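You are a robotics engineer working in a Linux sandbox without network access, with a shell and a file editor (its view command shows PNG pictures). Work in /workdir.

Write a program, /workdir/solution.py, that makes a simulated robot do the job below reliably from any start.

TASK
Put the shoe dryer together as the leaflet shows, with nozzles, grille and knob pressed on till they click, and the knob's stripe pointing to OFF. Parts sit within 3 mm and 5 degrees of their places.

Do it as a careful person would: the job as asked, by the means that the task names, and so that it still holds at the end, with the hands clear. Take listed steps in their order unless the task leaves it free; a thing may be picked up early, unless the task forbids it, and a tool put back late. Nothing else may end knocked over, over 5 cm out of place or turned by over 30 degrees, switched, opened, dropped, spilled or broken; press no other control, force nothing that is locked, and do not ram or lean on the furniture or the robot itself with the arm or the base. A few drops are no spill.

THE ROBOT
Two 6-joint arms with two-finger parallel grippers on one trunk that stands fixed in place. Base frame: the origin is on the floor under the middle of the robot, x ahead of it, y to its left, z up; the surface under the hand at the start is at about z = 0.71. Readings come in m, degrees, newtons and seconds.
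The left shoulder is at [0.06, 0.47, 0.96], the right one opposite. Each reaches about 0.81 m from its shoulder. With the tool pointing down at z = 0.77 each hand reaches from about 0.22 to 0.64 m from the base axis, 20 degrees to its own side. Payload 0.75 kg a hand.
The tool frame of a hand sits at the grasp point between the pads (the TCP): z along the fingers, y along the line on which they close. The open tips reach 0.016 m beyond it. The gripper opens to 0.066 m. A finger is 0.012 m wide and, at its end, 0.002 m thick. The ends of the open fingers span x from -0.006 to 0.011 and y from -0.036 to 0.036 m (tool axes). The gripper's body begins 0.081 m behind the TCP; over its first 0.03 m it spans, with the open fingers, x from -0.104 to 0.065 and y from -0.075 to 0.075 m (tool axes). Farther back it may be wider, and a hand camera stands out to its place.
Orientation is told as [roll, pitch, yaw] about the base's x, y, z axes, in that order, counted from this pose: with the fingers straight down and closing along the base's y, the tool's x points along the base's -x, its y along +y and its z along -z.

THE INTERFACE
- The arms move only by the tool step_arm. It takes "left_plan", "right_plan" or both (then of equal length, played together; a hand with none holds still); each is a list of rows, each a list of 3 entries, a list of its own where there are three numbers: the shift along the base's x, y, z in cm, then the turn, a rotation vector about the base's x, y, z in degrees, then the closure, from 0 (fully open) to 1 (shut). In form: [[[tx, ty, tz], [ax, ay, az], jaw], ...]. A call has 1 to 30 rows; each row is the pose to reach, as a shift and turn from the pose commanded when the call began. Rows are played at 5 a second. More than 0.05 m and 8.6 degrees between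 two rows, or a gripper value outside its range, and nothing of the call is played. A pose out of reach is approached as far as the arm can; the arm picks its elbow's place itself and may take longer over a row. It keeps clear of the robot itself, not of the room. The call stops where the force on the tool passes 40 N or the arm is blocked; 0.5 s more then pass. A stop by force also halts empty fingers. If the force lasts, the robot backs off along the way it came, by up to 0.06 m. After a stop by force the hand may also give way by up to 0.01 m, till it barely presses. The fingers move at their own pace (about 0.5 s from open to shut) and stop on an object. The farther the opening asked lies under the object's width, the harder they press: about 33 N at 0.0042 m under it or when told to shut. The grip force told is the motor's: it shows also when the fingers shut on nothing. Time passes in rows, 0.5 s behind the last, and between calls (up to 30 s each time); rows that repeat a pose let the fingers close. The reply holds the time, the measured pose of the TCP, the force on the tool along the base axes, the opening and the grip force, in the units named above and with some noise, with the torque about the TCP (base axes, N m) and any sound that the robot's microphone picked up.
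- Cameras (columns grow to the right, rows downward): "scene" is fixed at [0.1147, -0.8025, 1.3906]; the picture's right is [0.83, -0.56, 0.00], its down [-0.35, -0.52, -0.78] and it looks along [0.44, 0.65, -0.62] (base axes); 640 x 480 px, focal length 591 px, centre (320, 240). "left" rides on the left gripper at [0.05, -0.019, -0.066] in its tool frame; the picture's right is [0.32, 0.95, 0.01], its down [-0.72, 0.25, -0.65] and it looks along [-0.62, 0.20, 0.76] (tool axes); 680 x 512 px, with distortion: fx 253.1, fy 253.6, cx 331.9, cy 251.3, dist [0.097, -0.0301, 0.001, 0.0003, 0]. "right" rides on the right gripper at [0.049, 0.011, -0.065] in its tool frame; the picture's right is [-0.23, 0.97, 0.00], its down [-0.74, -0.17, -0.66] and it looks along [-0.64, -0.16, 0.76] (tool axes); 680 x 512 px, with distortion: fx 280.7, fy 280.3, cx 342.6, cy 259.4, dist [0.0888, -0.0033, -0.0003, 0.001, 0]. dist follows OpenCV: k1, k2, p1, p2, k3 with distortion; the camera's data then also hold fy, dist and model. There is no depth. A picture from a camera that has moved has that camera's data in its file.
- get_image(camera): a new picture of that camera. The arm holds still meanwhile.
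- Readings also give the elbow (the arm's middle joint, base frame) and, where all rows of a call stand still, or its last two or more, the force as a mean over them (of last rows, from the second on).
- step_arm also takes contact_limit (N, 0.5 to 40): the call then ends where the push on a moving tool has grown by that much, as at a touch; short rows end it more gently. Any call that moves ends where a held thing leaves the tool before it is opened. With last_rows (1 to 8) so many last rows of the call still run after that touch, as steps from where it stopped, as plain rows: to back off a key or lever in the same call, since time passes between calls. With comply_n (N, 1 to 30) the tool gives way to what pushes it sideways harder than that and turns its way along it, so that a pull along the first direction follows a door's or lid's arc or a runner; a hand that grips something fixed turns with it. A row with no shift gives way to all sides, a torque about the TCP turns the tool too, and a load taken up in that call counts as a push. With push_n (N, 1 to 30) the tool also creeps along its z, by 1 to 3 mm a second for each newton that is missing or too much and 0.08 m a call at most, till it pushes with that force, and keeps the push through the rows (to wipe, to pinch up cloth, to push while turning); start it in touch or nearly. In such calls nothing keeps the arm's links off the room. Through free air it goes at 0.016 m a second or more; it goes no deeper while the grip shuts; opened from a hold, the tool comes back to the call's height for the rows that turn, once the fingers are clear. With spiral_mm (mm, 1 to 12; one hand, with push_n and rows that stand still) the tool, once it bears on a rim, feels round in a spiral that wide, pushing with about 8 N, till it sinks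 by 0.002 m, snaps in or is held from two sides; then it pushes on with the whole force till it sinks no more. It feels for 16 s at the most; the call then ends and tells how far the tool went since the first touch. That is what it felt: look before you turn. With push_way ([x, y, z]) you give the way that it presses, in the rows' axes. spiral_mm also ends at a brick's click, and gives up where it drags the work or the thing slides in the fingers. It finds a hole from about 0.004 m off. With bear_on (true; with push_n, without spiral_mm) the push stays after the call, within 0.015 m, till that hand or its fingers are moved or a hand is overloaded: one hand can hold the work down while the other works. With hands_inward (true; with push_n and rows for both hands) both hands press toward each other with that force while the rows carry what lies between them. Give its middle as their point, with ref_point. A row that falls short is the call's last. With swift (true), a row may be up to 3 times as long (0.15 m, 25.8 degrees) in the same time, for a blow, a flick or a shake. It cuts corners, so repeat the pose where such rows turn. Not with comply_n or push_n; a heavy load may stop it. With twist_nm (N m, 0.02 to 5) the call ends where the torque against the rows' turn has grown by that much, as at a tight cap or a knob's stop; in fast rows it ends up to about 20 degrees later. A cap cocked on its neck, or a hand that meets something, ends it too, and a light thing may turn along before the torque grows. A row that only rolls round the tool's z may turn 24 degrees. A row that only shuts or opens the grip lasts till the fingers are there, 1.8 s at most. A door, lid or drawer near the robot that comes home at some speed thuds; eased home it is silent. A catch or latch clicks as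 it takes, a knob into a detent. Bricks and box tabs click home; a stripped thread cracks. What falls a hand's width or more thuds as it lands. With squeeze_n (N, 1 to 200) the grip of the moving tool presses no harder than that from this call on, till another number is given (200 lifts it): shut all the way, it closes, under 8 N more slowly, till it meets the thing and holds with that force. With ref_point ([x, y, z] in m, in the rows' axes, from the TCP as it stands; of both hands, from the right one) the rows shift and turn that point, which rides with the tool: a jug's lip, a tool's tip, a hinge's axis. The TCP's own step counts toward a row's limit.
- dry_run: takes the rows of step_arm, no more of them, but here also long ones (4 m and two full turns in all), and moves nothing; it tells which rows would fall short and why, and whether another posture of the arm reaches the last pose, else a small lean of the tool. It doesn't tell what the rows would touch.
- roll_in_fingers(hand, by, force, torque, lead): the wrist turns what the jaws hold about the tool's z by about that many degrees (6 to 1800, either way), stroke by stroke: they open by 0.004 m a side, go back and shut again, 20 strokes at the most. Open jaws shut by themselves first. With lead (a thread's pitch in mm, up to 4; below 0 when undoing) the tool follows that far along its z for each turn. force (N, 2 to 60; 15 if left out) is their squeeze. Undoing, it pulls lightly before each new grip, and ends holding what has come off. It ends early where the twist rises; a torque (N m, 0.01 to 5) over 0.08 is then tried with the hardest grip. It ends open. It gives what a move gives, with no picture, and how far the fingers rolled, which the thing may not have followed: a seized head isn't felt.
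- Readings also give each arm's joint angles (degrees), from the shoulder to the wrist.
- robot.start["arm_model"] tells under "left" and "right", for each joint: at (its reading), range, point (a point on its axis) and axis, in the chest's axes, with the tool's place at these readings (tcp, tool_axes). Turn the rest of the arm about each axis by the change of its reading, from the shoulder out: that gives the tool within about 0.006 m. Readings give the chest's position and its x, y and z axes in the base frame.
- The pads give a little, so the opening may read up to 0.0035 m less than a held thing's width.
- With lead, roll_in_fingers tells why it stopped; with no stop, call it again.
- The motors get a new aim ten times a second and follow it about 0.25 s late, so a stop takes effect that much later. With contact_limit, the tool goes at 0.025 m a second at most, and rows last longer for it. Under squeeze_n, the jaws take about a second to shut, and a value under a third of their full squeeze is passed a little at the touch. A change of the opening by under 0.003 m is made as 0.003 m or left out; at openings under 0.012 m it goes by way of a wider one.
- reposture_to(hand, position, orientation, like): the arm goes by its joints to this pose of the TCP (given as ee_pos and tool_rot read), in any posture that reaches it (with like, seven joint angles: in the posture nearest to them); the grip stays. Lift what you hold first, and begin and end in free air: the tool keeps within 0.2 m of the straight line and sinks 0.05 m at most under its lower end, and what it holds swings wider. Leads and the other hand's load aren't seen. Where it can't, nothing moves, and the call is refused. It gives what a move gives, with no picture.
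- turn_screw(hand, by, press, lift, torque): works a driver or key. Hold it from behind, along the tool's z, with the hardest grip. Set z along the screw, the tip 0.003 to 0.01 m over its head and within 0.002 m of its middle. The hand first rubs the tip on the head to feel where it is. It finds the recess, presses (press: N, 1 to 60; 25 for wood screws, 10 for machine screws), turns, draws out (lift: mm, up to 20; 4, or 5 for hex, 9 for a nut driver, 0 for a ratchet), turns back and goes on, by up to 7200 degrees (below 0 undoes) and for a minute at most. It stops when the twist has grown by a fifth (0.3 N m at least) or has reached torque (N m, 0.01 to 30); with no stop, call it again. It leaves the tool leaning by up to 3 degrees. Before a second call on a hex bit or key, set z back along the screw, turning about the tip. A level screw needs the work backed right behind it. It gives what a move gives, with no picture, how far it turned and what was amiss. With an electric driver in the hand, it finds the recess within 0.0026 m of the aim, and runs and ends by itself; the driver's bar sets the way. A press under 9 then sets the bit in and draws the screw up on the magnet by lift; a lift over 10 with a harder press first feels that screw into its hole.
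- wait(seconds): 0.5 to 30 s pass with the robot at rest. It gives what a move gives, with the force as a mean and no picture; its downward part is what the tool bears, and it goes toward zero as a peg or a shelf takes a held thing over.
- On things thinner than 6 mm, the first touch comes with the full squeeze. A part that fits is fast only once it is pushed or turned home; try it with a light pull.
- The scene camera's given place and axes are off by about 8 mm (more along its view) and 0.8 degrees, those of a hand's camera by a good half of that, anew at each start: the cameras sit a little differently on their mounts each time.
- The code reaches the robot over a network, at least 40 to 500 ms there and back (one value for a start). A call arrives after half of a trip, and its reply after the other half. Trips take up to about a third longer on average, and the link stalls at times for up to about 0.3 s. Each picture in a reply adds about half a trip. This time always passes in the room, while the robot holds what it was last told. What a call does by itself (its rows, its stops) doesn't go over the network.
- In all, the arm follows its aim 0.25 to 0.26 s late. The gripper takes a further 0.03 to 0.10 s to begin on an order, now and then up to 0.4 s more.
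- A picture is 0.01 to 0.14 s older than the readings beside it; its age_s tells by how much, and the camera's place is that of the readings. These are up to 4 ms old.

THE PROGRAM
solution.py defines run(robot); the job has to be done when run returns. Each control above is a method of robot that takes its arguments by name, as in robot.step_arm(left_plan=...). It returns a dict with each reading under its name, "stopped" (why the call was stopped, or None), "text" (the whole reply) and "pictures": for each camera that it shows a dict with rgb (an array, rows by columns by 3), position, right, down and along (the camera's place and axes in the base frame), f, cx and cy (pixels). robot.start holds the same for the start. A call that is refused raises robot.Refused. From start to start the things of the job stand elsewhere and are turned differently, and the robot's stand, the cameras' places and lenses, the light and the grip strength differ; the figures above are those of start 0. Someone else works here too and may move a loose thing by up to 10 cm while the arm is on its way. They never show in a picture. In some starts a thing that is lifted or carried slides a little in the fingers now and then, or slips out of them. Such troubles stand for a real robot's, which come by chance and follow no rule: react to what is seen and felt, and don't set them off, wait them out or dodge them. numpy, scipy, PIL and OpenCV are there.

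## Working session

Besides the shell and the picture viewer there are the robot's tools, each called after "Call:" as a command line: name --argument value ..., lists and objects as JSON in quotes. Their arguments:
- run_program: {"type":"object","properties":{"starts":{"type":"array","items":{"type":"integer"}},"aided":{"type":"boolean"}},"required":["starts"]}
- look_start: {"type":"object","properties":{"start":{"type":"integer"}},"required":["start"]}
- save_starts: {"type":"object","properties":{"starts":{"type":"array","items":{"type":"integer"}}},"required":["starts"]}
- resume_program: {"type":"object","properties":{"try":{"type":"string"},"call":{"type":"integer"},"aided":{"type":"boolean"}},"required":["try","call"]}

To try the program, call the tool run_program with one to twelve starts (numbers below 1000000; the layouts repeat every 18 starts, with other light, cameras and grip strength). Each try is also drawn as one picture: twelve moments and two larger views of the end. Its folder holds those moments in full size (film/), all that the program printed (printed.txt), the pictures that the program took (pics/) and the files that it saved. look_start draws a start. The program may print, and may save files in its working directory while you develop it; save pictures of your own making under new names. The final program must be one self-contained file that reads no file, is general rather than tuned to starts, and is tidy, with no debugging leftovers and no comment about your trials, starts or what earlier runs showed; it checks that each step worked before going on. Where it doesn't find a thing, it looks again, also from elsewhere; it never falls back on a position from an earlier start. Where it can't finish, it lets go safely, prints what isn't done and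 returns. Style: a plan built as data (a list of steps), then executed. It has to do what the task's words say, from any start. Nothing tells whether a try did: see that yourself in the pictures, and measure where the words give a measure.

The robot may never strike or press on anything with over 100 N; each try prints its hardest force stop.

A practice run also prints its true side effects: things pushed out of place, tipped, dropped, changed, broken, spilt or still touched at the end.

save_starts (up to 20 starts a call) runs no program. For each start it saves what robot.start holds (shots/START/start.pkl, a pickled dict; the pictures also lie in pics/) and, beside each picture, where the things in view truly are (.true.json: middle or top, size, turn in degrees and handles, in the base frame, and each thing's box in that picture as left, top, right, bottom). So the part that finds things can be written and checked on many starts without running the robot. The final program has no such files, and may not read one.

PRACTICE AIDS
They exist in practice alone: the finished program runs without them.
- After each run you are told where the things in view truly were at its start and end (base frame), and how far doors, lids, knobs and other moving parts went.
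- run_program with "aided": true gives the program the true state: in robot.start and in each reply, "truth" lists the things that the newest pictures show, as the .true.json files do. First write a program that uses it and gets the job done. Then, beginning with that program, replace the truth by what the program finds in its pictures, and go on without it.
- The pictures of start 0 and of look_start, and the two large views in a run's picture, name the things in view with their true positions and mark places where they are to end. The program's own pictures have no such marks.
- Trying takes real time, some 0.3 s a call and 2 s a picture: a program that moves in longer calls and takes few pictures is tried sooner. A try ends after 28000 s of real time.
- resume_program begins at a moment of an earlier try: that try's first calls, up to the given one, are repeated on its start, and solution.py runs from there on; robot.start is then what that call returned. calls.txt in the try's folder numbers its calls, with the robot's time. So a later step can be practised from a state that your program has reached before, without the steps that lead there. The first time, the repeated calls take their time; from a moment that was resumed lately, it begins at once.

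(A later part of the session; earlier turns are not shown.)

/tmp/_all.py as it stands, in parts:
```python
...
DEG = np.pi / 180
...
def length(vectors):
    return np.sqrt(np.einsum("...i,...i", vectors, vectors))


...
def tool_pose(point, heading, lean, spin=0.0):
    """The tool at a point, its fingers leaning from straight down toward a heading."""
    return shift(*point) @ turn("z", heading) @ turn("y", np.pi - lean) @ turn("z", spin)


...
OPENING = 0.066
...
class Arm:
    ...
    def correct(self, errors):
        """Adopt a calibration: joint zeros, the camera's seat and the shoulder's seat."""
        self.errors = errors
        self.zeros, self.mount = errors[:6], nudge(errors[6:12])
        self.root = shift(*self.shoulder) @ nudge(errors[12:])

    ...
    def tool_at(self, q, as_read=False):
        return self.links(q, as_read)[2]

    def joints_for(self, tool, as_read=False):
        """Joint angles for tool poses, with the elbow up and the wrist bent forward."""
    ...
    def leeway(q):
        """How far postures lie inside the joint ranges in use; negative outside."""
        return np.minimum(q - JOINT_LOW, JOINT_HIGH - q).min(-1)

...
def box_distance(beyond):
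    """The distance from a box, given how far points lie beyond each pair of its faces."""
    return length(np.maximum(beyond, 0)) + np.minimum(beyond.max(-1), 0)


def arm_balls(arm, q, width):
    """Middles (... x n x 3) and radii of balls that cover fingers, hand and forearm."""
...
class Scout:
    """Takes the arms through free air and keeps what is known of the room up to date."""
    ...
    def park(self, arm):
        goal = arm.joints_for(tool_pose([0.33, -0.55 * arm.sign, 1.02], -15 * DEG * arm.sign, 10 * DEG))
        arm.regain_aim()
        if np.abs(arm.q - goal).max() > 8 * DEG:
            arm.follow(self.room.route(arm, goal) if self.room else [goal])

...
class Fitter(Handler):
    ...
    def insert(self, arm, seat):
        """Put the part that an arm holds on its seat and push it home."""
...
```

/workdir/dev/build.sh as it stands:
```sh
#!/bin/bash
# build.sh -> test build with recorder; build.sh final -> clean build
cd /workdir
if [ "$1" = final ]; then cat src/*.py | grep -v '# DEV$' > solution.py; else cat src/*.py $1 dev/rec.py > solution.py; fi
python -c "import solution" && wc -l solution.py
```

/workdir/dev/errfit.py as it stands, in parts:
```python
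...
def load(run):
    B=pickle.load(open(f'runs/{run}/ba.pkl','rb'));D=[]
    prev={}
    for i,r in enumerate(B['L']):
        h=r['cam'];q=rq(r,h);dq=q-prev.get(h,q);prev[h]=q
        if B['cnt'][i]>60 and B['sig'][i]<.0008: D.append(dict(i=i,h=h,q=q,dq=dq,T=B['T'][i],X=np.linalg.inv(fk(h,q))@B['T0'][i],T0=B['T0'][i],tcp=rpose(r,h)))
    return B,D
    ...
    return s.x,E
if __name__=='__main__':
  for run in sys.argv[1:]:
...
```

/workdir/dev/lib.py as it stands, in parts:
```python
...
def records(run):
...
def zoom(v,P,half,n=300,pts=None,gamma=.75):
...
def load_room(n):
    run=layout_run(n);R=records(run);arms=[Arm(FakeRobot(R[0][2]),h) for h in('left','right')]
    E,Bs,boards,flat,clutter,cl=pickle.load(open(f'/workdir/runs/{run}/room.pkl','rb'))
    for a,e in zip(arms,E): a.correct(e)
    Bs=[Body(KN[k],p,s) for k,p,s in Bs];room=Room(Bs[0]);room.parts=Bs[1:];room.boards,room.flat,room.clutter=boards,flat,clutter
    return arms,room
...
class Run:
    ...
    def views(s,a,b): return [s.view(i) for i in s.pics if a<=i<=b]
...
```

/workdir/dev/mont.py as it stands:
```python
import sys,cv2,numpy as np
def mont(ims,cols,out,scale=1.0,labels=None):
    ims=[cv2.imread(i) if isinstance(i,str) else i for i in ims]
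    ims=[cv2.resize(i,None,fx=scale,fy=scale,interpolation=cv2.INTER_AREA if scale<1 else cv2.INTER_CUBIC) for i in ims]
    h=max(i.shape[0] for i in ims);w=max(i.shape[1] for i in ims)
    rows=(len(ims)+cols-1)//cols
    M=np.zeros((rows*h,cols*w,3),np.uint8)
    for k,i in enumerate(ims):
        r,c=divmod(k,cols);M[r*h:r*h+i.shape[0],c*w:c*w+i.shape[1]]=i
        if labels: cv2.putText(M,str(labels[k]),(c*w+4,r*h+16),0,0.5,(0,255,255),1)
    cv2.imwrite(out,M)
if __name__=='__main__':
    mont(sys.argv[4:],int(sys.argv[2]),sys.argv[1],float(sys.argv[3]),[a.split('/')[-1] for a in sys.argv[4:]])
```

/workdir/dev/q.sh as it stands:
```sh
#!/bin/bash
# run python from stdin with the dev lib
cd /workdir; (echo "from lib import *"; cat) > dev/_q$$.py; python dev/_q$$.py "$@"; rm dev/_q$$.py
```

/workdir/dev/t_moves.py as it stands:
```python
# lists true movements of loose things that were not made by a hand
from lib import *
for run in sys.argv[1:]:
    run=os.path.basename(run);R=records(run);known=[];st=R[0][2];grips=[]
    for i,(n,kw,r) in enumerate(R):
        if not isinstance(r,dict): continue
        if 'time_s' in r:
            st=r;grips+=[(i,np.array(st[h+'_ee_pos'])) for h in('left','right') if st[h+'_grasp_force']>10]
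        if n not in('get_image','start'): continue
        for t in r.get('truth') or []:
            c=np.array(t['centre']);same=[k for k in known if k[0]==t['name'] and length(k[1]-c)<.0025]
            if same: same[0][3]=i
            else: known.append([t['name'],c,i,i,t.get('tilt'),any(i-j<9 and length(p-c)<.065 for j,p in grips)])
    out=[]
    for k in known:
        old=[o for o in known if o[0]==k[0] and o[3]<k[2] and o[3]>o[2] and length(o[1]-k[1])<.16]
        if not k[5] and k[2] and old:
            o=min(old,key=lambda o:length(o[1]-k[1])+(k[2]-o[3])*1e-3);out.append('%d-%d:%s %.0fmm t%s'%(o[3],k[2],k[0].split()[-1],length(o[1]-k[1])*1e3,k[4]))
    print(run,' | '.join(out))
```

```bash
cd /workdir && awk '$1>=511 && $1<=660' runs/014_start40/log.txt | grep -v -e rated -e inhand | cut -c1-150 | head -70; dev/q.sh <<'E'
r=Run('014_start40')
P=np.array([.563,.335,.73])
b=min(r.bodies,key=lambda b:length(b.centre-P));print(b.pose)
ims=[zoom(v,b.centre,.07,400) for v in r.views(512,526)]
cv2.imwrite('view/a.png',np.vstack([np.hstack(ims[:3]),np.hstack(ims[3:5]+[ims[0]*0])]))
for i in (525,527): print(r.R[i][1],r.R[i][2]['text'])
E
```

```text
511 dryer 0.35 0.68 770
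511 RESULT pipe [0.17 0.20 0.36] 0.65 0.65 [0.13 0.20 0.58]
511 ==== nozzle left lean 96.00 cost 5.70 relay
516 examined [ 0.28 -0.21 -0.61] 0.41 89.53 0.67 152
518 seen [-0.14 -0.02 -0.19] 0.12 0.59 103
520 seen [ 0.06 -0.07 -0.02] 0.27 0.61 122
521 settle [ 6.59  0.47 14.43] [-0.15 -1.48 -0.27 -0.28  0.41  0.63]
522 settle [ 7.58  0.23 14.34] [-0.16 -1.46 -0.23 -0.11  0.07  0.42]
523 settle [ 7.80  0.26 14.43] [-0.14 -1.48 -0.24 -0.22  0.01  0.32]
524 settle [ 7.71  0.12 14.43] [-0.17 -1.52 -0.13 -0.01 -0.11 -0.10]
525 settle [ 7.60 -0.08 14.53] [-0.16 -1.52 -0.14  0.03 -0.06 -0.30]
526 seen [0.08 0.15 0.01] 0.36 0.54 142
526 SETBACK the fingers did not get round the nozzle
527 SETBACK a pose was out of the left arm's reach
540 dryer 0.10 0.67 2329
540 ==== nozzle left lean 96.00 cost 5.70 relay
545 examined [-0.11 -0.09  0.49] 0.44 89.62 0.64 151
547 seen [-0.09  0.02 -0.23] 0.08 0.59 103
549 seen [ 0.04 -0.21 -0.11] 0.25 0.62 123
550 settle [ 6.22 -0.01 14.17] [-0.10 -1.54 -0.08 -0.19  0.18  0.43]
551 settle [ 7.51 -0.45 14.27] [-0.09 -1.50 -0.13 -0.06 -0.12  0.38]
552 settle [ 7.08 -1.64 14.27] [ 0.02 -1.48 -0.17  0.01 -0.03 -0.05]
553 settle [ 8.59 -1.23 14.17] [-0.01 -1.44 -0.20 -0.07 -0.39 -0.29]
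554 settle [ 8.34 -1.89 14.28] [-0.01 -1.39 -0.32  0.14 -0.18 -0.10]
555 seen [0.21 0.31 0.02] 0.42 0.56 142
555 SETBACK the fingers did not get round the nozzle
556 SETBACK a pose was out of the left arm's reach
569 dryer 0.16 0.65 2333
569 ==== nozzle left lean 96.00 cost 5.70 relay
574 examined [-0.26 -0.03  0.48] 0.62 89.60 0.68 152
576 seen [ 0.36 -0.01 -0.21] 0.15 0.57 103
578 seen [-0.45 -0.12 -0.12] 0.08 0.61 124
579 settle [ 7.17 -0.11 13.21] [-0.16 -1.32 -0.27  0.04  0.07  0.18]
580 settle [ 6.90 -2.84 12.91] [ 0.10 -1.31 -0.17  0.23 -0.22 -0.04]
581 settle [ 6.16 -3.73 12.61] [ 0.20 -1.28 -0.17  0.28 -0.11 -0.26]
582 settle [ 6.06 -4.17 12.41] [ 0.22 -1.27 -0.12  0.39 -0.20 -0.14]
583 settle [ 5.41 -4.46 12.11] [ 0.26 -1.24 -0.15  0.36 -0.04  0.06]
584 seen [0.16 0.19 0.01] 0.33 0.57 135
584 SETBACK the fingers did not get round the nozzle
596 dryer 0.05 0.65 2334
596 ==== nozzle left lean 96.00 cost 5.70 relay
601 examined [-0.13 -2.30 -0.17] 0.46 89.57 0.67 152
603 seen [-0.23  0.47 -0.23] 0.21 0.63 103
605 seen [ 0.30 -0.41  0.02] 0.15 0.60 122
606 settle [ 1.27 -0.24  5.17] [ 0.04 -0.65  0.13 -0.17  0.11  0.40]
607 settle [ 2.46 -0.58  4.67] [ 0.02 -0.55  0.09 -0.00 -0.24  0.19]
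608 settle [ 1.79 -1.11  2.68] [ 0.01 -0.28  0.01  0.30 -0.22 -0.64]
609 settle [ 0.69 -0.90  1.78] [ 0.01 -0.16 -0.05  0.25  0.07 -0.25]
610 settle [ 0.61 -0.77  1.68] [ 0.04 -0.18 -0.01  0.08  0.01  0.00]
611 seen [0.12 0.15 0.02] 0.26 0.55 155
612 closed 36.00 37.53
618 push 3 [ 0.66 -0.80 -0.40] [-1.9, 3.1, 3.1] 
619 push 0 [ 0.44 -0.26 -0.41] [3.3, -5.1, -0.2] 
621 ==== nozzle left lean 60.00 cost 2.01 seat
625 examined [-0.52 -0.24  0.08] 0.87 89.23 0.74 126
627 seen [-0.17 -0.22 -0.22] 0.53 0.65 93
629 seen [ 0.36  0.26 -0.12] 0.46 0.58 117
630 settle [ 1.40 -0.48  0.70] [-0.32 -0.18 -0.14  0.09 -0.25 -0.47]
631 settle [ 1.28 -1.22  0.53] [-0.05 -0.04 -0.12 -0.37 -0.01  0.54]
632 settle [ 0.31 -0.30  0.22] [ 0.03 -0.01 -0.16  0.55  0.06 -0.32]
633 seen [-0.59 -0.05 -0.05] 0.25 0.34 122
634 closed 35.80 37.53
639 dryer 0.19 0.70 317
642 settle [0.32 0.13 0.18] [ 0.01  0.16 -0.47  0.64  0.40 -0.57]
643 dip 0 [-0.47 -0.02 -2.56]
644 push 2 [-0.14 -0.16  9.00] [2.7, -3.3, 6.5] 
645 push 4 [-0.31  0.26  7.07] [-1.8, 3.0, 7.2] 
646 push 9 [-0.22  0.04  5.75] [-3.8, 5.5, 13.4] 
647 push 14 [ 0.17 -0.25  5.02] [1.6, -1.7, 17.0] 
648 push 18 [-0.70  0.21  1.98] [3.6, -3.9, 20.3] 
[[ 0.02  0.05  1.00  0.56]
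 [ 0.00  1.00 -0.05  0.34]
 [-1.00  0.00  0.02  0.73]
 [ 0.00  0.00  0.00  1.00]]
{'left_plan': [[[0.14133235855329218, 0.009345953477463143, 0.3009415255633918], [-0.05491323757720072, -0.3225986411113226, 0.05318965863709708], 0.18893195962026], [[0.4188401020611021, 0.029601906146353718, 0.9051666145461157], [-0.1643755841939477, -0.9677520413808735, 0.15976073631553678], 0.18893195962026], [[0.48485165635856475, 0.03947616295407186, 1.070588817673046], [-0.18595080176469672, -1.113618384075186, 0.21317476699799057], 0.18893195962026], [[0.21698632664126638, 0.030646581535309636, 0.528480779609819], [-0.06709405724316408, -0.4605248205728784, 0.1778508651331184], 0.18893195962026], [[0.0352889146327362, 0.02571101173747259, 0.16861865741298887], [0.012777894902995125, -0.025027302254642794, 0.15437036393648487], 0.18893195962026], [[-0.05649271647519827, 0.023529592437465663, -0.010842392160914649], [0.05290412882509274, 0.19275194257510386, 0.14265087276335628], 0.18893195962026], [[-0.05649271647519827, 0.023529592437465663, -0.010842392160914649], [0.05290412882509274, 0.19275194257510386, 0.14265087276335628], 0.18893195962026]]} time_s: 1222.3
left_ee_pos: [0.5688, 0.3369, 0.7506]
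left_tool_rot: [-10.3, -8.5, -3.3]
left_wrist_force: [0.9, 1.3, 14.6]
left_moment: [0.44, 0.07, 0.03]
left_gripper_width: 0.054
left_grasp_force: 0.0
left_joint angles: [11.2, 45.2, 0.0, 82.7, 13.3, 43.1, -1.9]
left_elbow: [0.3099, 0.4198, 1.1289]
right_ee_pos: [0.3307, -0.5527, 1.0202]
right_tool_rot: [-2.0, -10.2, -15.3]
right_wrist_force: [5.1, -1.6, 2.4]
right_moment: [0.08, 0.16, 0.02]
right_gripper_width: 0.066
right_grasp_force: 0.0
right_joint angles: [-15.6, -20.5, 0.0, 119.1, -2.1, 71.2, 0.3]
right_elbow: [0.0129, -0.4568, 1.262]
left joints allow a turn about the tool's z of: [170.0, -170.0]
chest position: [-0.0001, -0.0, 0.9601]
chest axes: [[1.0, 0.0, 0.0003], [0.0, 1.0, 0.0001], [-0.0003, -0.0001, 1.0]]
{'left_plan': [[[0.0, 0.0, 0.0], [0.0, 0.0, 0.0], 0.045454545454545525], [[0.0, 0.0, 0.0], [0.0, 0.0, 0.0], 0.045454545454545525], [[0.0, 0.0, 0.0], [0.0, 0.0, 0.0], 0.045454545454545525]]} time_s: 1224.6
left_ee_pos: [0.5692, 0.3354, 0.7517]
left_tool_rot: [-10.4, -8.7, -3.4]
left_wrist_force: [-2.9, -0.5, 2.7]
left_mean force: [-0.36, -0.87, 4.24]
left_moment: [0.11, -0.25, 0.05]
left_gripper_width: 0.0624
left_grasp_force: 0.1
left_joint angles: [11.4, 45.0, 0.0, 82.8, 13.4, 43.0, -1.9]
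left_elbow: [0.3091, 0.42, 1.1298]
left hand out of reach, approached as far as the arm can: row 1 (row 1: the arm can't take that pose from this posture; short by 0.0 m and 3.0 degrees)
right_ee_pos: [0.3307, -0.5527, 1.0202]
right_tool_rot: [-2.0, -10.2, -15.3]
right_wrist_force: [4.8, -0.4, 1.2]
right_mean force: [5.32, -0.7, 2.09]
right_moment: [0.07, 0.16, 0.0]
right_gripper_width: 0.066
right_grasp_force: 0.0
right_joint angles: [-15.6, -20.5, 0.0, 119.1, -2.1, 71.2, 0.3]
right_elbow: [0.0129, -0.4568, 1.262]
left joints allow a turn about the tool's z of: [170.0, -170.0]
chest position: [0.0001, -0.0, 0.9601]
chest axes: [[1.0, 0.0, 0.0001], [0.0, 1.0, 0.0001], [-0.0001, -0.0001, 1.0]]
```

View /workdir/view/a.png

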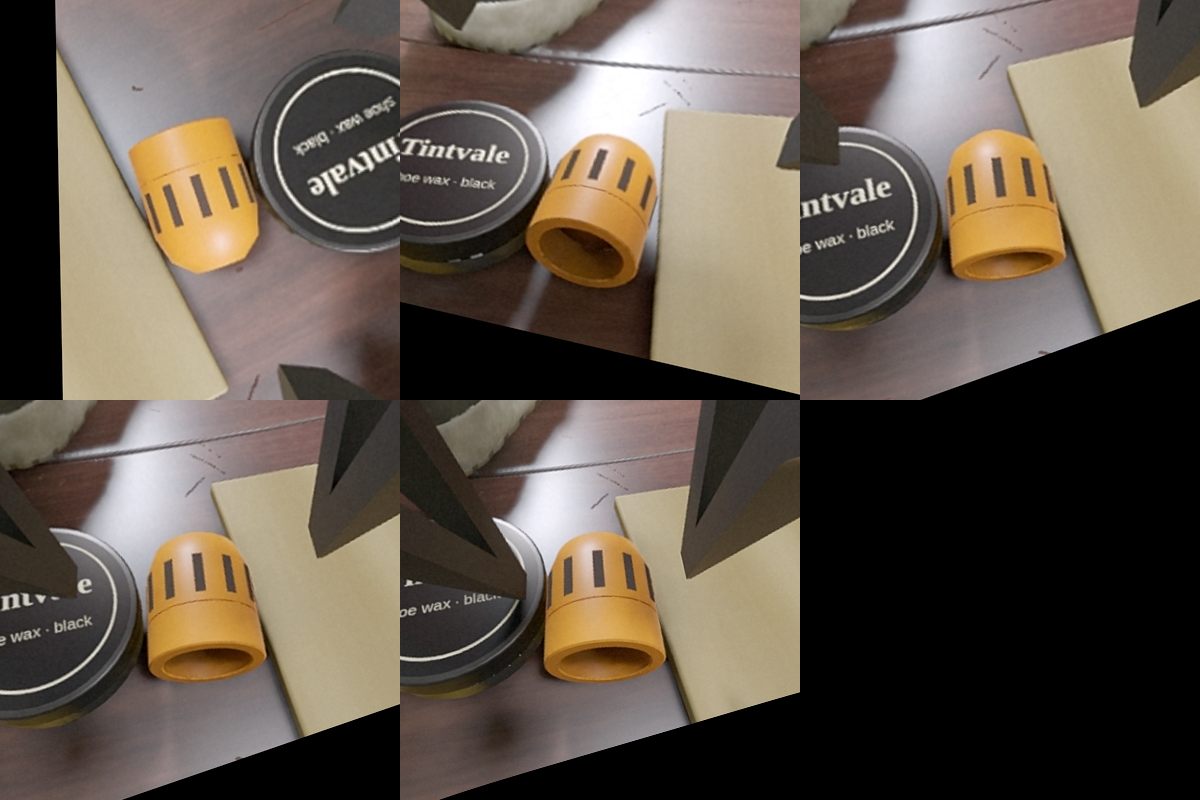

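```bash
cd /workdir && cat > dev/x_body.py <<'E'

def run(robot):
    import pickle
    F=Scout(robot);rng=np.random.default_rng(int(abs(robot.start['left_ee_pos'][0])*1e4));out=[]
    for a in F.arms: F.park(a)
    a=F.arms[1]
    while len(out)<700:
        T=tool_pose([rng.uniform(.1,.3),rng.uniform(-.66,.1),rng.uniform(.72,.95)],rng.uniform(0,6.28),rng.uniform(0,1.1),rng.uniform(0,6.28))
        q=a.joints_for(T,True)
        if a.leeway(q)<0: continue
        mid=q.copy();mid[1:3]=np.array([5,105])*DEG;mid[4]=max(q[4],.8)
        Q=np.vstack([np.linspace(a.aim,mid,11)[1:],np.linspace(mid,q,21)[1:]])
        P=a.tool_at(Q,True);b=a.tool_at(a.aim,True)
        rows=[[((p[:3,3]-b[:3,3])*100).tolist(),Rotation.from_matrix(p[:3,:3]@b[:3,:3].T).as_rotvec(True).tolist(),0.] for p in P]
        try: t=robot.dry_run(right_plan=rows)['text']
        except robot.Refused as e: t='REF '+str(e)
        out.append((Q,t))
    pickle.dump(out,open('dry.pkl','wb'))
E
bash dev/build.sh dev/x_body.py
```

```text
2016 solution.py
```

Call:
run_program --starts '[10,11]' --aided true

```text
start 10: the program ran to its end; ended at 56 s after 704 calls; force stops 0; side effects: none; picture: runs/015_start10/film.png
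truly, at the start (base frame, m): shoe dryer middle [0.435, -0.114, 0.748], turned -93.0 degrees; drip cup middle [0.35, 0.264, 0.723], turned 159.0 degrees; air pipe middle [0.522, 0.195, 0.772], turned -140.0 degrees; drip cup middle [0.447, 0.11, 0.723], turned -93.0 degrees; air pipe middle [0.527, 0.124, 0.772], turned 134.0 degrees; drip cup middle [0.371, -0.382, 0.723], turned 41.0 degrees; air pipe middle [0.559, -0.323, 0.772], turned -45.0 degrees; drip cup middle [0.446, -0.45, 0.723], turned 77.0 degrees; air pipe middle [0.53, -0.428, 0.772], turned 11.0 degrees; air filter middle [0.481, 0.247, 0.723], turned 19.0 degrees; scent cartridge middle [0.39, -0.267, 0.733], turned 126.0 degrees; air nozzle middle [0.424, 0.319, 0.724], turned -180.0 degrees; air nozzle middle [0.568, 0.093, 0.732], turned -104.0 degrees; air nozzle middle [0.226, -0.265, 0.724], turned 29.0 degrees; air nozzle middle [0.228, -0.437, 0.724], turned 91.0 degrees; filter grille middle [0.304, 0.117, 0.725], turned -93.0 degrees
truly, at the end (base frame, m): shoe dryer middle [0.435, -0.114, 0.748], turned -93.0 degrees; drip cup middle [0.35, 0.264, 0.723], turned 159.0 degrees; air pipe middle [0.522, 0.195, 0.772], turned -140.0 degrees; drip cup middle [0.447, 0.11, 0.723], turned -93.0 degrees; air pipe middle [0.527, 0.124, 0.772], turned 134.0 degrees; drip cup middle [0.371, -0.382, 0.723], turned 41.0 degrees; air pipe middle [0.559, -0.323, 0.772], turned -45.0 degrees; drip cup middle [0.446, -0.45, 0.723], turned 77.0 degrees; air pipe middle [0.53, -0.428, 0.772], turned 11.0 degrees; air filter middle [0.481, 0.247, 0.723], turned 19.0 degrees; scent cartridge middle [0.39, -0.267, 0.733], turned 126.0 degrees; air nozzle middle [0.424, 0.319, 0.724], turned -180.0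 degrees; air nozzle middle [0.568, 0.093, 0.732], turned -104.0 degrees; air nozzle middle [0.226, -0.265, 0.724], turned 29.0 degrees; air nozzle middle [0.228, -0.437, 0.724], turned 91.0 degrees; filter grille middle [0.304, 0.117, 0.725], turned -93.0 degrees
cpu 4 s, calls 704

start 11: the program ran to its end; ended at 98 s after 704 calls; force stops 0; side effects: none; picture: runs/015_start11/film.png
truly, at the start (base frame, m): shoe dryer middle [0.426, -0.169, 0.761], turned -93.0 degrees; drip cup middle [0.448, 0.163, 0.736], turned -37.0 degrees; air pipe middle [0.516, 0.183, 0.786], turned -32.0 degrees; drip cup middle [0.44, 0.056, 0.736], turned -93.0 degrees; air pipe middle [0.519, 0.04, 0.786], turned 84.0 degrees; drip cup middle [0.284, -0.34, 0.736], turned 69.0 degrees; air pipe middle [0.48, -0.432, 0.786], turned 69.0 degrees; drip cup middle [0.419, -0.516, 0.736], turned -116.0 degrees; air pipe middle [0.496, -0.541, 0.786], turned 34.0 degrees; air filter middle [0.369, 0.198, 0.737], turned -68.0 degrees; scent cartridge middle [0.396, -0.308, 0.739], turned -180.0 degrees; air nozzle middle [0.291, 0.353, 0.738], turned -97.0 degrees; air nozzle middle [0.364, 0.061, 0.751], turned -93.0 degrees; air nozzle middle [0.425, -0.409, 0.746], turned -58.0 degrees; air nozzle middle [0.321, -0.41, 0.746], turned 29.0 degrees; filter grille middle [0.294, 0.065, 0.739], turned -93.0 degrees
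truly, at the end (base frame, m): shoe dryer middle [0.426, -0.169, 0.761], turned -93.0 degrees; drip cup middle [0.448, 0.163, 0.736], turned -37.0 degrees; air pipe middle [0.516, 0.183, 0.786], turned -32.0 degrees; drip cup middle [0.44, 0.056, 0.736], turned -93.0 degrees; air pipe middle [0.519, 0.04, 0.786], turned 84.0 degrees; drip cup middle [0.284, -0.34, 0.736], turned 69.0 degrees; air pipe middle [0.48, -0.432, 0.786], turned 69.0 degrees; drip cup middle [0.419, -0.516, 0.736], turned -116.0 degrees; air pipe middle [0.496, -0.541, 0.786], turned 34.0 degrees; air filter middle [0.369, 0.198, 0.737], turned -68.0 degrees; scent cartridge middle [0.396, -0.308, 0.739], turned -180.0 degrees; air nozzle middle [0.291, 0.353, 0.738], turned -97.0 degrees; air nozzle middle [0.364, 0.061, 0.751], turned -93.0 degrees; air nozzle middle [0.425, -0.409, 0.746], turned -58.0 degrees; air nozzle middle [0.321, -0.41, 0.746], turned 29.0 degrees; filter grille middle [0.294, 0.065, 0.739], turned -93.0 degrees
cpu 4 s, calls 704
```

```bash
cd /workdir && bash dev/build.sh && dev/q.sh <<'E'
import re,collections
D=[x for f in glob.glob('runs/015_*/dry.pkl') for x in pickle.load(open(f,'rb'))]
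c=collections.Counter(re.sub(r'[-\d.]+(, )?','',t)[:260] for Q,t in D)
for k,v in c.most_common(12): print(v,repr(k))
print([t for Q,t in D if 'body' in t][:2])
E
```

```text
1998 solution.py
703 'every row is in reach'
331 "right hand would fall short: row  (row : the arm would meet the robot's body; short by  m and  degrees; no clear posture reaches the last pose from here)"
123 "right hand would fall short: row  (row : the arm would meet the robot's body; short by  m and  degrees; no clear posture reaches the last pose from here; it does with the tool turned by [] degrees about the base axes)"
113 'right hand would fall short: row  (row : joint  at its end ( is at the shoulder); short by  m and  degrees; another posture of the arm reaches the last pose)'
87 'right hand would fall short: row  (row : joint  at its end ( is at the shoulder); short by  m and  degrees; no clear posture reaches the last pose from here)'
26 'right hand would fall short: row  (row : joint  at its end ( is at the shoulder); short by  m and  degrees; no clear posture reaches the last pose from here; it does with the tool turned by [] degrees about the base axes)'
7 'right hand would fall short: row  (row : the arm is stretched; short by  m and  degrees; no clear posture reaches the last pose from here)'
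5 'right hand would fall short: row  (row : the arm is stretched; short by  m and  degrees; no clear posture reaches the last pose from here; it does with the tool turned by [] degrees about the base axes)'
3 'right hand would fall short: row  (row : the arm is stretched; short by  m and  degrees; another posture of the arm reaches the last pose)'
1 "right hand would fall short: row  (row : the arm can't take that pose from this posture; short by  m and  degrees; no clear posture reaches the last pose from here; it does with the tool turned by [] degrees about the base axes)"
1 "right hand would fall short: row  (row : the arm can't take that pose from this posture; short by  m and  degrees; no clear posture reaches the last pose from here)"
["right hand would fall short: row 27, 28, 29, 30 (row 27: the arm would meet the robot's body; short by 0.009 m and 2.0 degrees; no clear posture reaches the last pose from here)", "right hand would fall short: row 29, 30 (row 29: the arm would meet the robot's body; short by 0.003 m and 1.0 degrees; no clear posture reaches the last pose from here)"]
```

```bash
cd /workdir && cat > dev/t_body.py <<'E'
from lib import *
import re,collections
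D=[x for f in glob.glob('runs/015_*/dry.pkl') for x in pickle.load(open(f,'rb'))]
a=load_room(10)[0][1];a.correct(np.zeros(18))
free=[];hit=[];J=collections.defaultdict(list)
for Q,t in D:
    m=re.search(r'\(row (\d+): ([^;]*);',t)
    k=int(m[1])-1 if m else 30
    free+=list(Q[max(0,k-3):k])
    if m and 'body' in m[2]: hit.append(Q[k])
    elif m: J[m[2]].append(np.r_[Q[k-1],Q[k]]/DEG)
free,hit=np.array(free),np.array(hit)
if __name__=='__main__':
  for k,v in J.items(): print(k,len(v));print(np.array(v)[:4])
  M,rad=arm_balls(a,free,OPENING);H,_=arm_balls(a,hit,OPENING)
  def plot(i,j,sel):
    im=np.full((600,700,3),255,'u1');o=np.array([-.05,-.8,.62])
    for m in M:
        for p,r in zip(m,rad):
            if sel(p): cv2.circle(im,(int((p[i]-o[i])*700),599-int((p[j]-o[j])*700)),int(r*700),(160,220,160),-1)
    for k in np.arange(0,1,.1):
        v=round(o[i]+k+.049,1);cv2.line(im,(int((v-o[i])*700),0),(int((v-o[i])*700),599),(0,0,0));cv2.putText(im,str(v),(int((v-o[i])*700),590),0,.4,(0,0,255))
        v=round(o[j]+k+.049,1);cv2.line(im,(0,599-int((v-o[j])*700)),(699,599-int((v-o[j])*700)),(0,0,0));cv2.putText(im,str(v),(0,597-int((v-o[j])*700)),0,.4,(0,0,255))
    return im[300:]
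  cv2.imwrite('view/a.png',np.vstack([np.hstack([plot(1,0,lambda p:z<p[2]<z+.05) for z in zz]) for zz in((.72,.77),(.82,.87),(.92,.97))]))
E
python dev/t_body.py
```

```text
joint 6 at its end (1 is at the shoulder) 219
[[  46.78   -0.36  107.85   38.98   50.89 -124.81   54.73    2.32  106.43   43.80   48.36 -140.18]
 [  -9.50    6.63  126.41  -49.11   45.78 -135.64   -9.50    6.81  128.79  -49.11   45.77 -135.64]
 [  37.10   -5.73  110.71   -1.87   75.81 -101.39   46.09   -3.04  109.28   -2.25   76.60 -117.97]
 [  51.97   -5.73  110.71  -60.52   55.94  -71.37   63.44   -3.04  109.28  -70.68   53.41  -82.95]]
the arm is stretched 15
[[  48.29   -3.04  109.28 -103.18   53.41  -38.63   57.59   -0.36  107.85 -117.98   50.89  -43.88]
 [   6.03    2.32  106.43   99.70   48.36  122.12    8.57    5.00  105.00  110.73   45.84  135.90]
 [  41.14   -0.36  107.85 -122.04   50.89  -24.41   48.39    2.32  106.43 -137.35   48.36  -27.22]
 [  59.43    5.14  107.33 -163.45   45.67   32.78   59.43    5.28  109.66 -163.45   45.51   32.78]]
joint 5 at its end (1 is at the shoulder) 4
[[  89.08    7.72  108.82 -102.75   57.83  -18.44   89.08    9.07  110.74 -102.75   57.83  -18.44]
 [  87.92    2.32  106.43  -79.59   50.07  -31.87   99.56    5.00  105.00  -88.48   47.74  -35.20]
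 [  98.35    2.32  106.43  -83.04   57.49  -30.86  111.15    5.00  105.00  -92.31   55.98  -34.08]
 [  41.86   -5.73  110.71  -93.87   55.94  -71.19   51.65   -3.04  109.28 -109.59   53.41  -82.74]]
the arm can't take that pose from this posture 2
[[  10.38    2.32  106.43   84.64   55.19  142.50   13.41    5.00  105.00   94.00   53.43  158.55]
 [  54.93    6.26  110.72 -112.71   43.15  -28.33   54.93    6.89  113.58 -112.71   41.80  -28.33]]
joint 4 at its end (1 is at the shoulder) 3
[[  58.65   10.82  138.39 -146.42   31.65   30.39   58.65   11.18  140.48 -146.42   30.76   30.39]
 [  33.41    4.09  115.83  118.37   45.14  125.94   33.41    3.86  118.54  118.37   44.97  125.94]
 [  15.63   23.15  143.78   98.73   37.97  111.56   15.63   24.45  146.55   98.73   37.41  111.56]]
```

View /workdir/view/a.png

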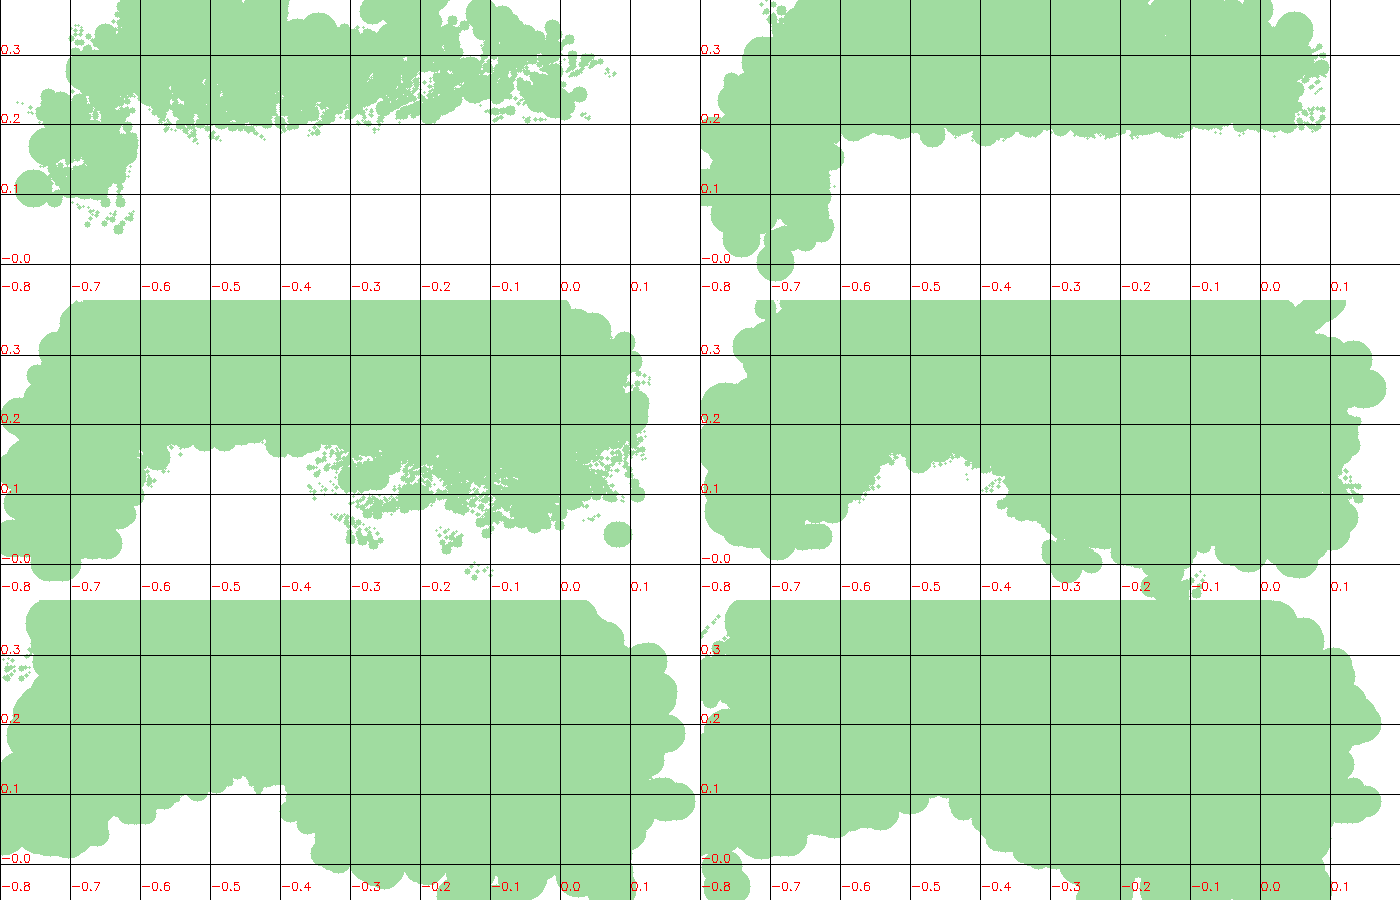

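```bash
cd /workdir && cat > /tmp/f.py <<'E'
import sys;sys.path.insert(0,'/workdir/dev')
from t_body import *
from scipy.optimize import minimize
M,rad=arm_balls(a,free,OPENING);H,_=arm_balls(a,hit,OPENING)
def gap(P,p,each=False):
    beam=box_distance(np.stack([P[...,0]-p[0],np.abs(P[...,1])-p[1],np.maximum(P[...,2]-p[2],p[3]-P[...,2])],-1))
    ped=box_distance(np.stack([P[...,0]-p[4],np.abs(np.abs(P[...,1])-.47)-p[5],P[...,2]-p[6]],-1))
    g=np.minimum(beam,ped)-rad-p[7]
    return g if each else g.min(-1)
def loss(p): return np.sum(np.sqrt(np.maximum(-gap(M,p)+.001,0)**2+1e-8))+np.sum(np.minimum(np.maximum(gap(H,p)+.001,0),.02))
for p0 in([.19,.6,.82,.76,.15,.09,.9,0],[.17,.58,.8,.76,.14,.08,.88,.02]):
    p=minimize(loss,p0,method='Powell',options=dict(xtol=1e-3,maxfev=900)).x
    print(p*1e3,loss(p),'free',np.percentile(gap(M,p),[0,1,5])*1e3,'hit',np.percentile(gap(H,p),[50,80,90,95,99,100])*1e3)
g=gap(H,p,True)
for k in np.argsort(-g.min(1))[:25]: print('%.1f'%(g[k].min()*1e3),g[k].argmin(),H[k,g[k].argmin()]*100,hit[k]/DEG)
q=np.array([[29.3,17.4,144,-24.3,43.9,142],[29,19.4,144.2,-25.3,42,143]])*DEG;P,_=arm_balls(a,q,OPENING);g=gap(P,p,True);print(g.min(1)*1e3,g.argmin(1),P[0,g[0].argmin()])
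mx=0
for f in sorted(glob.glob('runs/014_*'))[:6]:
    for n,kw,r in records(f[5:]):
        if n=='step_arm':
            T=np.array([x[1] for x in list(kw.values())[0]])
            if length(np.diff(T,axis=0)).max()>100: print('wrap',f,len(T),r['stopped'],'reach' in r['text'])
E
python /tmp/f.py 2>&1 | head -50
```

```text
[  176.10   599.32   833.28 -2802.31   150.64    72.62   904.64     1.06] 1.0887877605828356 free [-10.46  -0.58   3.64] hit [-4.56 -1.01  1.11  4.30 25.80 33.76]
[ 163.75  590.67  815.27  828.66  136.18   54.50  890.31   19.63] 1.1002339953194773 free [-12.92  -0.49   3.55] hit [-5.16 -0.80  1.43  4.55 21.55 31.79]
31.8 32 [ 11.93 -45.85  96.97] [-19.26 -29.39 159.75  48.84  69.85 120.10]
29.5 14 [ 11.08 -49.79  94.10] [-23.46 -64.52 151.45   6.79  88.18  15.15]
26.4 32 [ 10.74 -52.16  96.44] [ -41.86  -43.15  160.54  -31.48   46.57 -134.68]
26.1 13 [ 10.41 -52.50  93.76] [-27.21 -51.92 149.76   1.22  89.30  12.88]
23.1 0 [ 10.90 -43.84  93.46] [ 47.69 -56.26 151.18  -4.07  83.01 -90.79]
20.1 1 [ 10.92 -51.65  93.16] [ -72.21  -28.56  146.05   17.79   94.48 -166.10]
15.4 2 [  9.17 -55.70  91.00] [-37.67  -1.27 142.17 -17.52  83.55 -74.76]
13.7 13 [ 13.41 -48.71  92.52] [-76.52 -44.97 154.06  23.13  85.86  58.54]
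13.5 7 [ 19.57 -60.10  80.58] [-40.87  30.77 123.65 -17.90  76.17   3.10]
13.0 34 [ 21.40 -37.40  81.68] [   3.29   31.08  142.55   33.72   39.53    9.19]
11.3 9 [  7.95 -38.96  92.39] [ 80.47 -54.75 162.39 -13.26  55.80 -38.81]
10.4 1 [ 14.32 -31.80  84.68] [ 87.18 -10.27 147.77 -17.60  66.78 136.37]
10.0 6 [ 17.20 -48.52  90.01] [  19.96   -3.26  145.88  -14.83   68.27 -110.79]
9.7 13 [ 16.51 -44.75  90.09] [-22.89   7.71 137.48  10.77  88.44 131.19]
8.8 14 [ 10.98 -43.70  92.02] [ 64.24 -45.56 152.22  -6.50  81.45  69.49]
8.6 32 [ 16.63 -57.21  88.49] [ -18.95   13.33  149.52  -68.11   42.58 -122.12]
8.5 17 [ 15.11 -45.99  91.99] [-45.68 -65.54 162.47  21.51  69.26 101.31]
6.5 32 [ 19.85 -48.84  85.69] [ -4.82  12.38 149.98  21.32  15.97 147.81]
6.3 12 [ 18.51 -51.79  89.04] [ -52.31    2.48  157.99   68.02   50.32 -167.65]
5.4 1 [ 16.27 -47.77  84.60] [-13.00  14.29 136.61   0.82  74.53 -58.07]
4.6 25 [ 20.42 -28.33  80.42] [ 32.81  29.78 140.48  95.55  48.09 -10.34]
4.6 19 [ 15.92 -39.70  90.18] [ 16.77 -42.20 160.38   1.91  49.94 154.56]
4.6 24 [ 16.39 -62.20  80.34] [-57.66  26.03 135.92  19.91  42.26  29.92]
4.5 11 [ 20.31 -50.01  82.05] [ -6.97  27.99 137.90 -19.98  53.82 -31.63]
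4.5 12 [ 18.52   0.24  85.72] [ 76.93  42.18  80.64 -37.14  59.51  -1.82]
[-0.96 -0.67] [ 24  24] [ 0.20 -0.40  0.82]
wrap runs/014_start101 30 None False
Traceback (most recent call last):
  File "/tmp/f.py", line 22, in <module>
    if length(np.diff(T,axis=0)).max()>100: print('wrap',f,len(T),r['stopped'],'reach' in r['text'])
       ~~~~~~~~~~~~~~~~~~~~~~~~~~~~~^^
ValueError: zero-size array to reduction operation maximum which has no identity
```

```bash
cd /workdir && for d in runs/014_*; do echo "== $d"; awk '$1>80' $d/log.txt | grep -e LOST -e found -e DRAW -e TURN -e replanned -e 'RESULT knob' -e SLID -e ' base ' | cut -c1-140; done; python dev/t_moves.py runs/014_* 2>&1 | tail -30
```

```text
== runs/014_start101
171 RESULT knob [0.34 0.29 0.10] 0.62 0.67 [0.71 0.52 2.57]
175 RESULT knob [0.31 0.26 0.59] 0.61 0.66 [0.70 0.52 2.26]
384 inhand [29.23  0.00 36.70] 0.46 0.53 0.43 [-0.19 -0.03 -1.59] 5.80 26.40 SLID
395 inhand [30.05 -0.04 37.59] 0.59 0.70 0.66 [ 0.11 -0.17  1.94] 0.85 26.40 SLID
558 replanned right 1.10 True
593 replanned right 1.06 True
== runs/014_start102
123 inhand [ 2.60  0.00 16.59] 0.47 0.56 0.47 [-0.52  0.17  0.06] 3.00 39.10 SLID
176 RESULT knob [0.30 0.41 0.48] 0.63 0.70 [0.41 0.46 2.87]
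182 RESULT knob [0.23 0.09 0.48] 0.65 0.71 [0.30 0.10 3.12]
332 LOST drip cup [46.24 34.98 73.06] 0.00 298
352 found drip cup [45.65 27.04 72.99] 0 0.78
535 replanned right 1.61 True
616 replanned left 1.48 True
670 inhand [ 3.35 -0.19  7.65] 0.50 0.61 0.63 [ 0.48 -0.26  0.32] 4.82 35.20 SLID
== runs/014_start103
174 RESULT knob [ 0.39 -0.35  1.57] 0.68 0.74 [ 0.26 -0.35  2.76]
178 RESULT knob [0.32 0.18 1.65] 0.67 0.73 [0.15 0.24 2.88]
431 inhand [15.46 -0.26 46.71] 0.49 0.66 0.66 [-0.13 -0.27 -3.64] 0.35 26.20 SLID
483 replanned left 2.12 True
== runs/014_start22
174 RESULT knob [0.02 0.30 0.88] 0.53 0.54 [0.63 0.87 2.59]
178 RESULT knob [0.33 0.68 0.93] 0.51 0.55 [0.94 1.03 2.71]
784 replanned right 1.87 True
818 replanned right 1.31 True
== runs/014_start25
85 inhand [ 3.76  0.00 18.52] 0.41 0.55 0.51 [ 0.85 -0.00 -1.78] 1.04 13.80 SLID
128 inhand [ 3.67  0.07 16.42] 0.55 0.65 0.64 [ 0.02 -0.27 -0.19] 3.32 37.80 SLID
157 inhand [ 2.17  0.00 14.56] 0.47 0.55 0.55 [ 0.16 -0.45 -0.45] 0.91 28.80 SLID
178 RESULT knob [0.80 0.41 0.27] 0.66 0.68 [0.97 0.51 2.00]
182 RESULT knob [0.91 0.82 0.06] 0.66 0.67 [1.02 0.71 1.44]
== runs/014_start30
156 inhand [ 3.51  0.00 13.81] 0.38 0.47 0.48 [-0.06  0.47  0.73] 3.09 29.80 SLID
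176 RESULT knob [0.58 0.02 1.47] 0.69 0.75 [0.34 0.15 3.36]
182 RESULT knob [ 0.41 -0.06  0.79] 0.66 0.73 [0.13 0.04 2.97]
267 LOST drip cup [ 36.71 -21.82  73.09] 0.00 257
289 found drip cup [ 36.93 -28.23  73.05] 0 0.80
597 replanned left 1.43 True
== runs/014_start36
168 RESULT knob [0.41 0.32 0.76] 0.62 0.66 [0.73 0.34 2.37]
172 RESULT knob [0.48 0.32 0.84] 0.61 0.67 [0.86 0.30 2.52]
552 replanned right 1.95 True
== runs/014_start38
124 inhand [ 1.72  0.00 18.00] 0.55 0.66 0.68 [-0.27 -0.35 -0.49] 2.55 37.70 SLID
181 RESULT knob [0.70 1.37 0.14] 0.64 0.67 [1.10 1.48 2.16]
185 RESULT knob [0.57 0.95 0.34] 0.66 0.71 [0.93 0.94 2.41]
190 LOST grille [37.04 13.95 73.56] 0.08 473
200 found grille [37.07 16.88 73.56] 0 0.71
503 inhand [16.14  0.00 46.26] 0.52 0.60 0.61 [0.94 0.82 0.70] 0.41 24.70 SLID
528 replanned left 1.56 True
548 inhand [-0.73  0.03  7.80] 0.53 0.63 0.65 [ 0.02 -0.30  2.26] 0.16 33.80 SLID
== runs/014_start40
175 RESULT knob [ 0.51 -0.04  1.04] 0.63 0.67 [ 0.42 -0.04  2.19]
179 RESULT knob [0.50 0.87 1.20] 0.59 0.60 [0.79 0.83 2.41]
465 inhand [23.96  0.00 42.37] 0.41 0.73 0.74 [2.08 0.01 2.02] 1.09 26.20 SLID
662 replanned right 1.87 True
696 replanned right 1.31 True
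== runs/014_start46
171 RESULT knob [0.43 0.04 0.30] 0.71 0.73 [ 0.39 -0.00  1.97]
175 RESULT knob [0.38 0.18 0.26] 0.68 0.73 [0.32 0.08 2.20]
483 replanned left 4.37 True
== runs/014_start50
123 inhand [ 4.37  0.00 16.78] 0.45 0.59 0.59 [ 0.45 -0.54 -0.66] 2.70 38.80 SLID
179 RESULT knob [0.60 1.91 0.92] 0.61 0.63 [0.77 1.42 2.31]
183 RESULT knob [0.71 1.89 0.78] 0.61 0.63 [0.99 1.51 2.52]
480 replanned right 2.17 True
598 replanned right 1.40 True
== runs/014_start53
176 RESULT knob [0.65 0.32 1.27] 0.69 0.71 [0.66 0.17 2.38]
180 RESULT knob [ 0.30 -0.18  1.29] 0.67 0.71 [1.03 0.53 2.26]
639 inhand [ 5.42 -0.09  7.41] 0.40 0.52 0.42 [ 0.10 -0.75 -3.14] 3.12 35.00 SLID
014_start101 283-286:nozzle 4mm t90 | 283-286:nozzle 3mm t90
014_start102 153-156:nozzle 3mm t90 | 301-332:cup 7mm t0
014_start103 120-123:nozzle 4mm t90
014_start22 83-86:nozzle 4mm t90
014_start25 
014_start30 195-198:nozzle 4mm t90 | 265-267:cup 63mm t0
014_start36 83-86:nozzle 4mm t90
014_start38 109-111:grille 30mm t0 | 115-121:nozzle 3mm t90
014_start40 85-88:nozzle 4mm t90
014_start46 118-121:nozzle 3mm t90
014_start50 84-87:nozzle 4mm t90 | 84-87:nozzle 4mm t90
014_start53 86-89:nozzle 3mm t90 | 123-126:nozzle 3mm t90
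```

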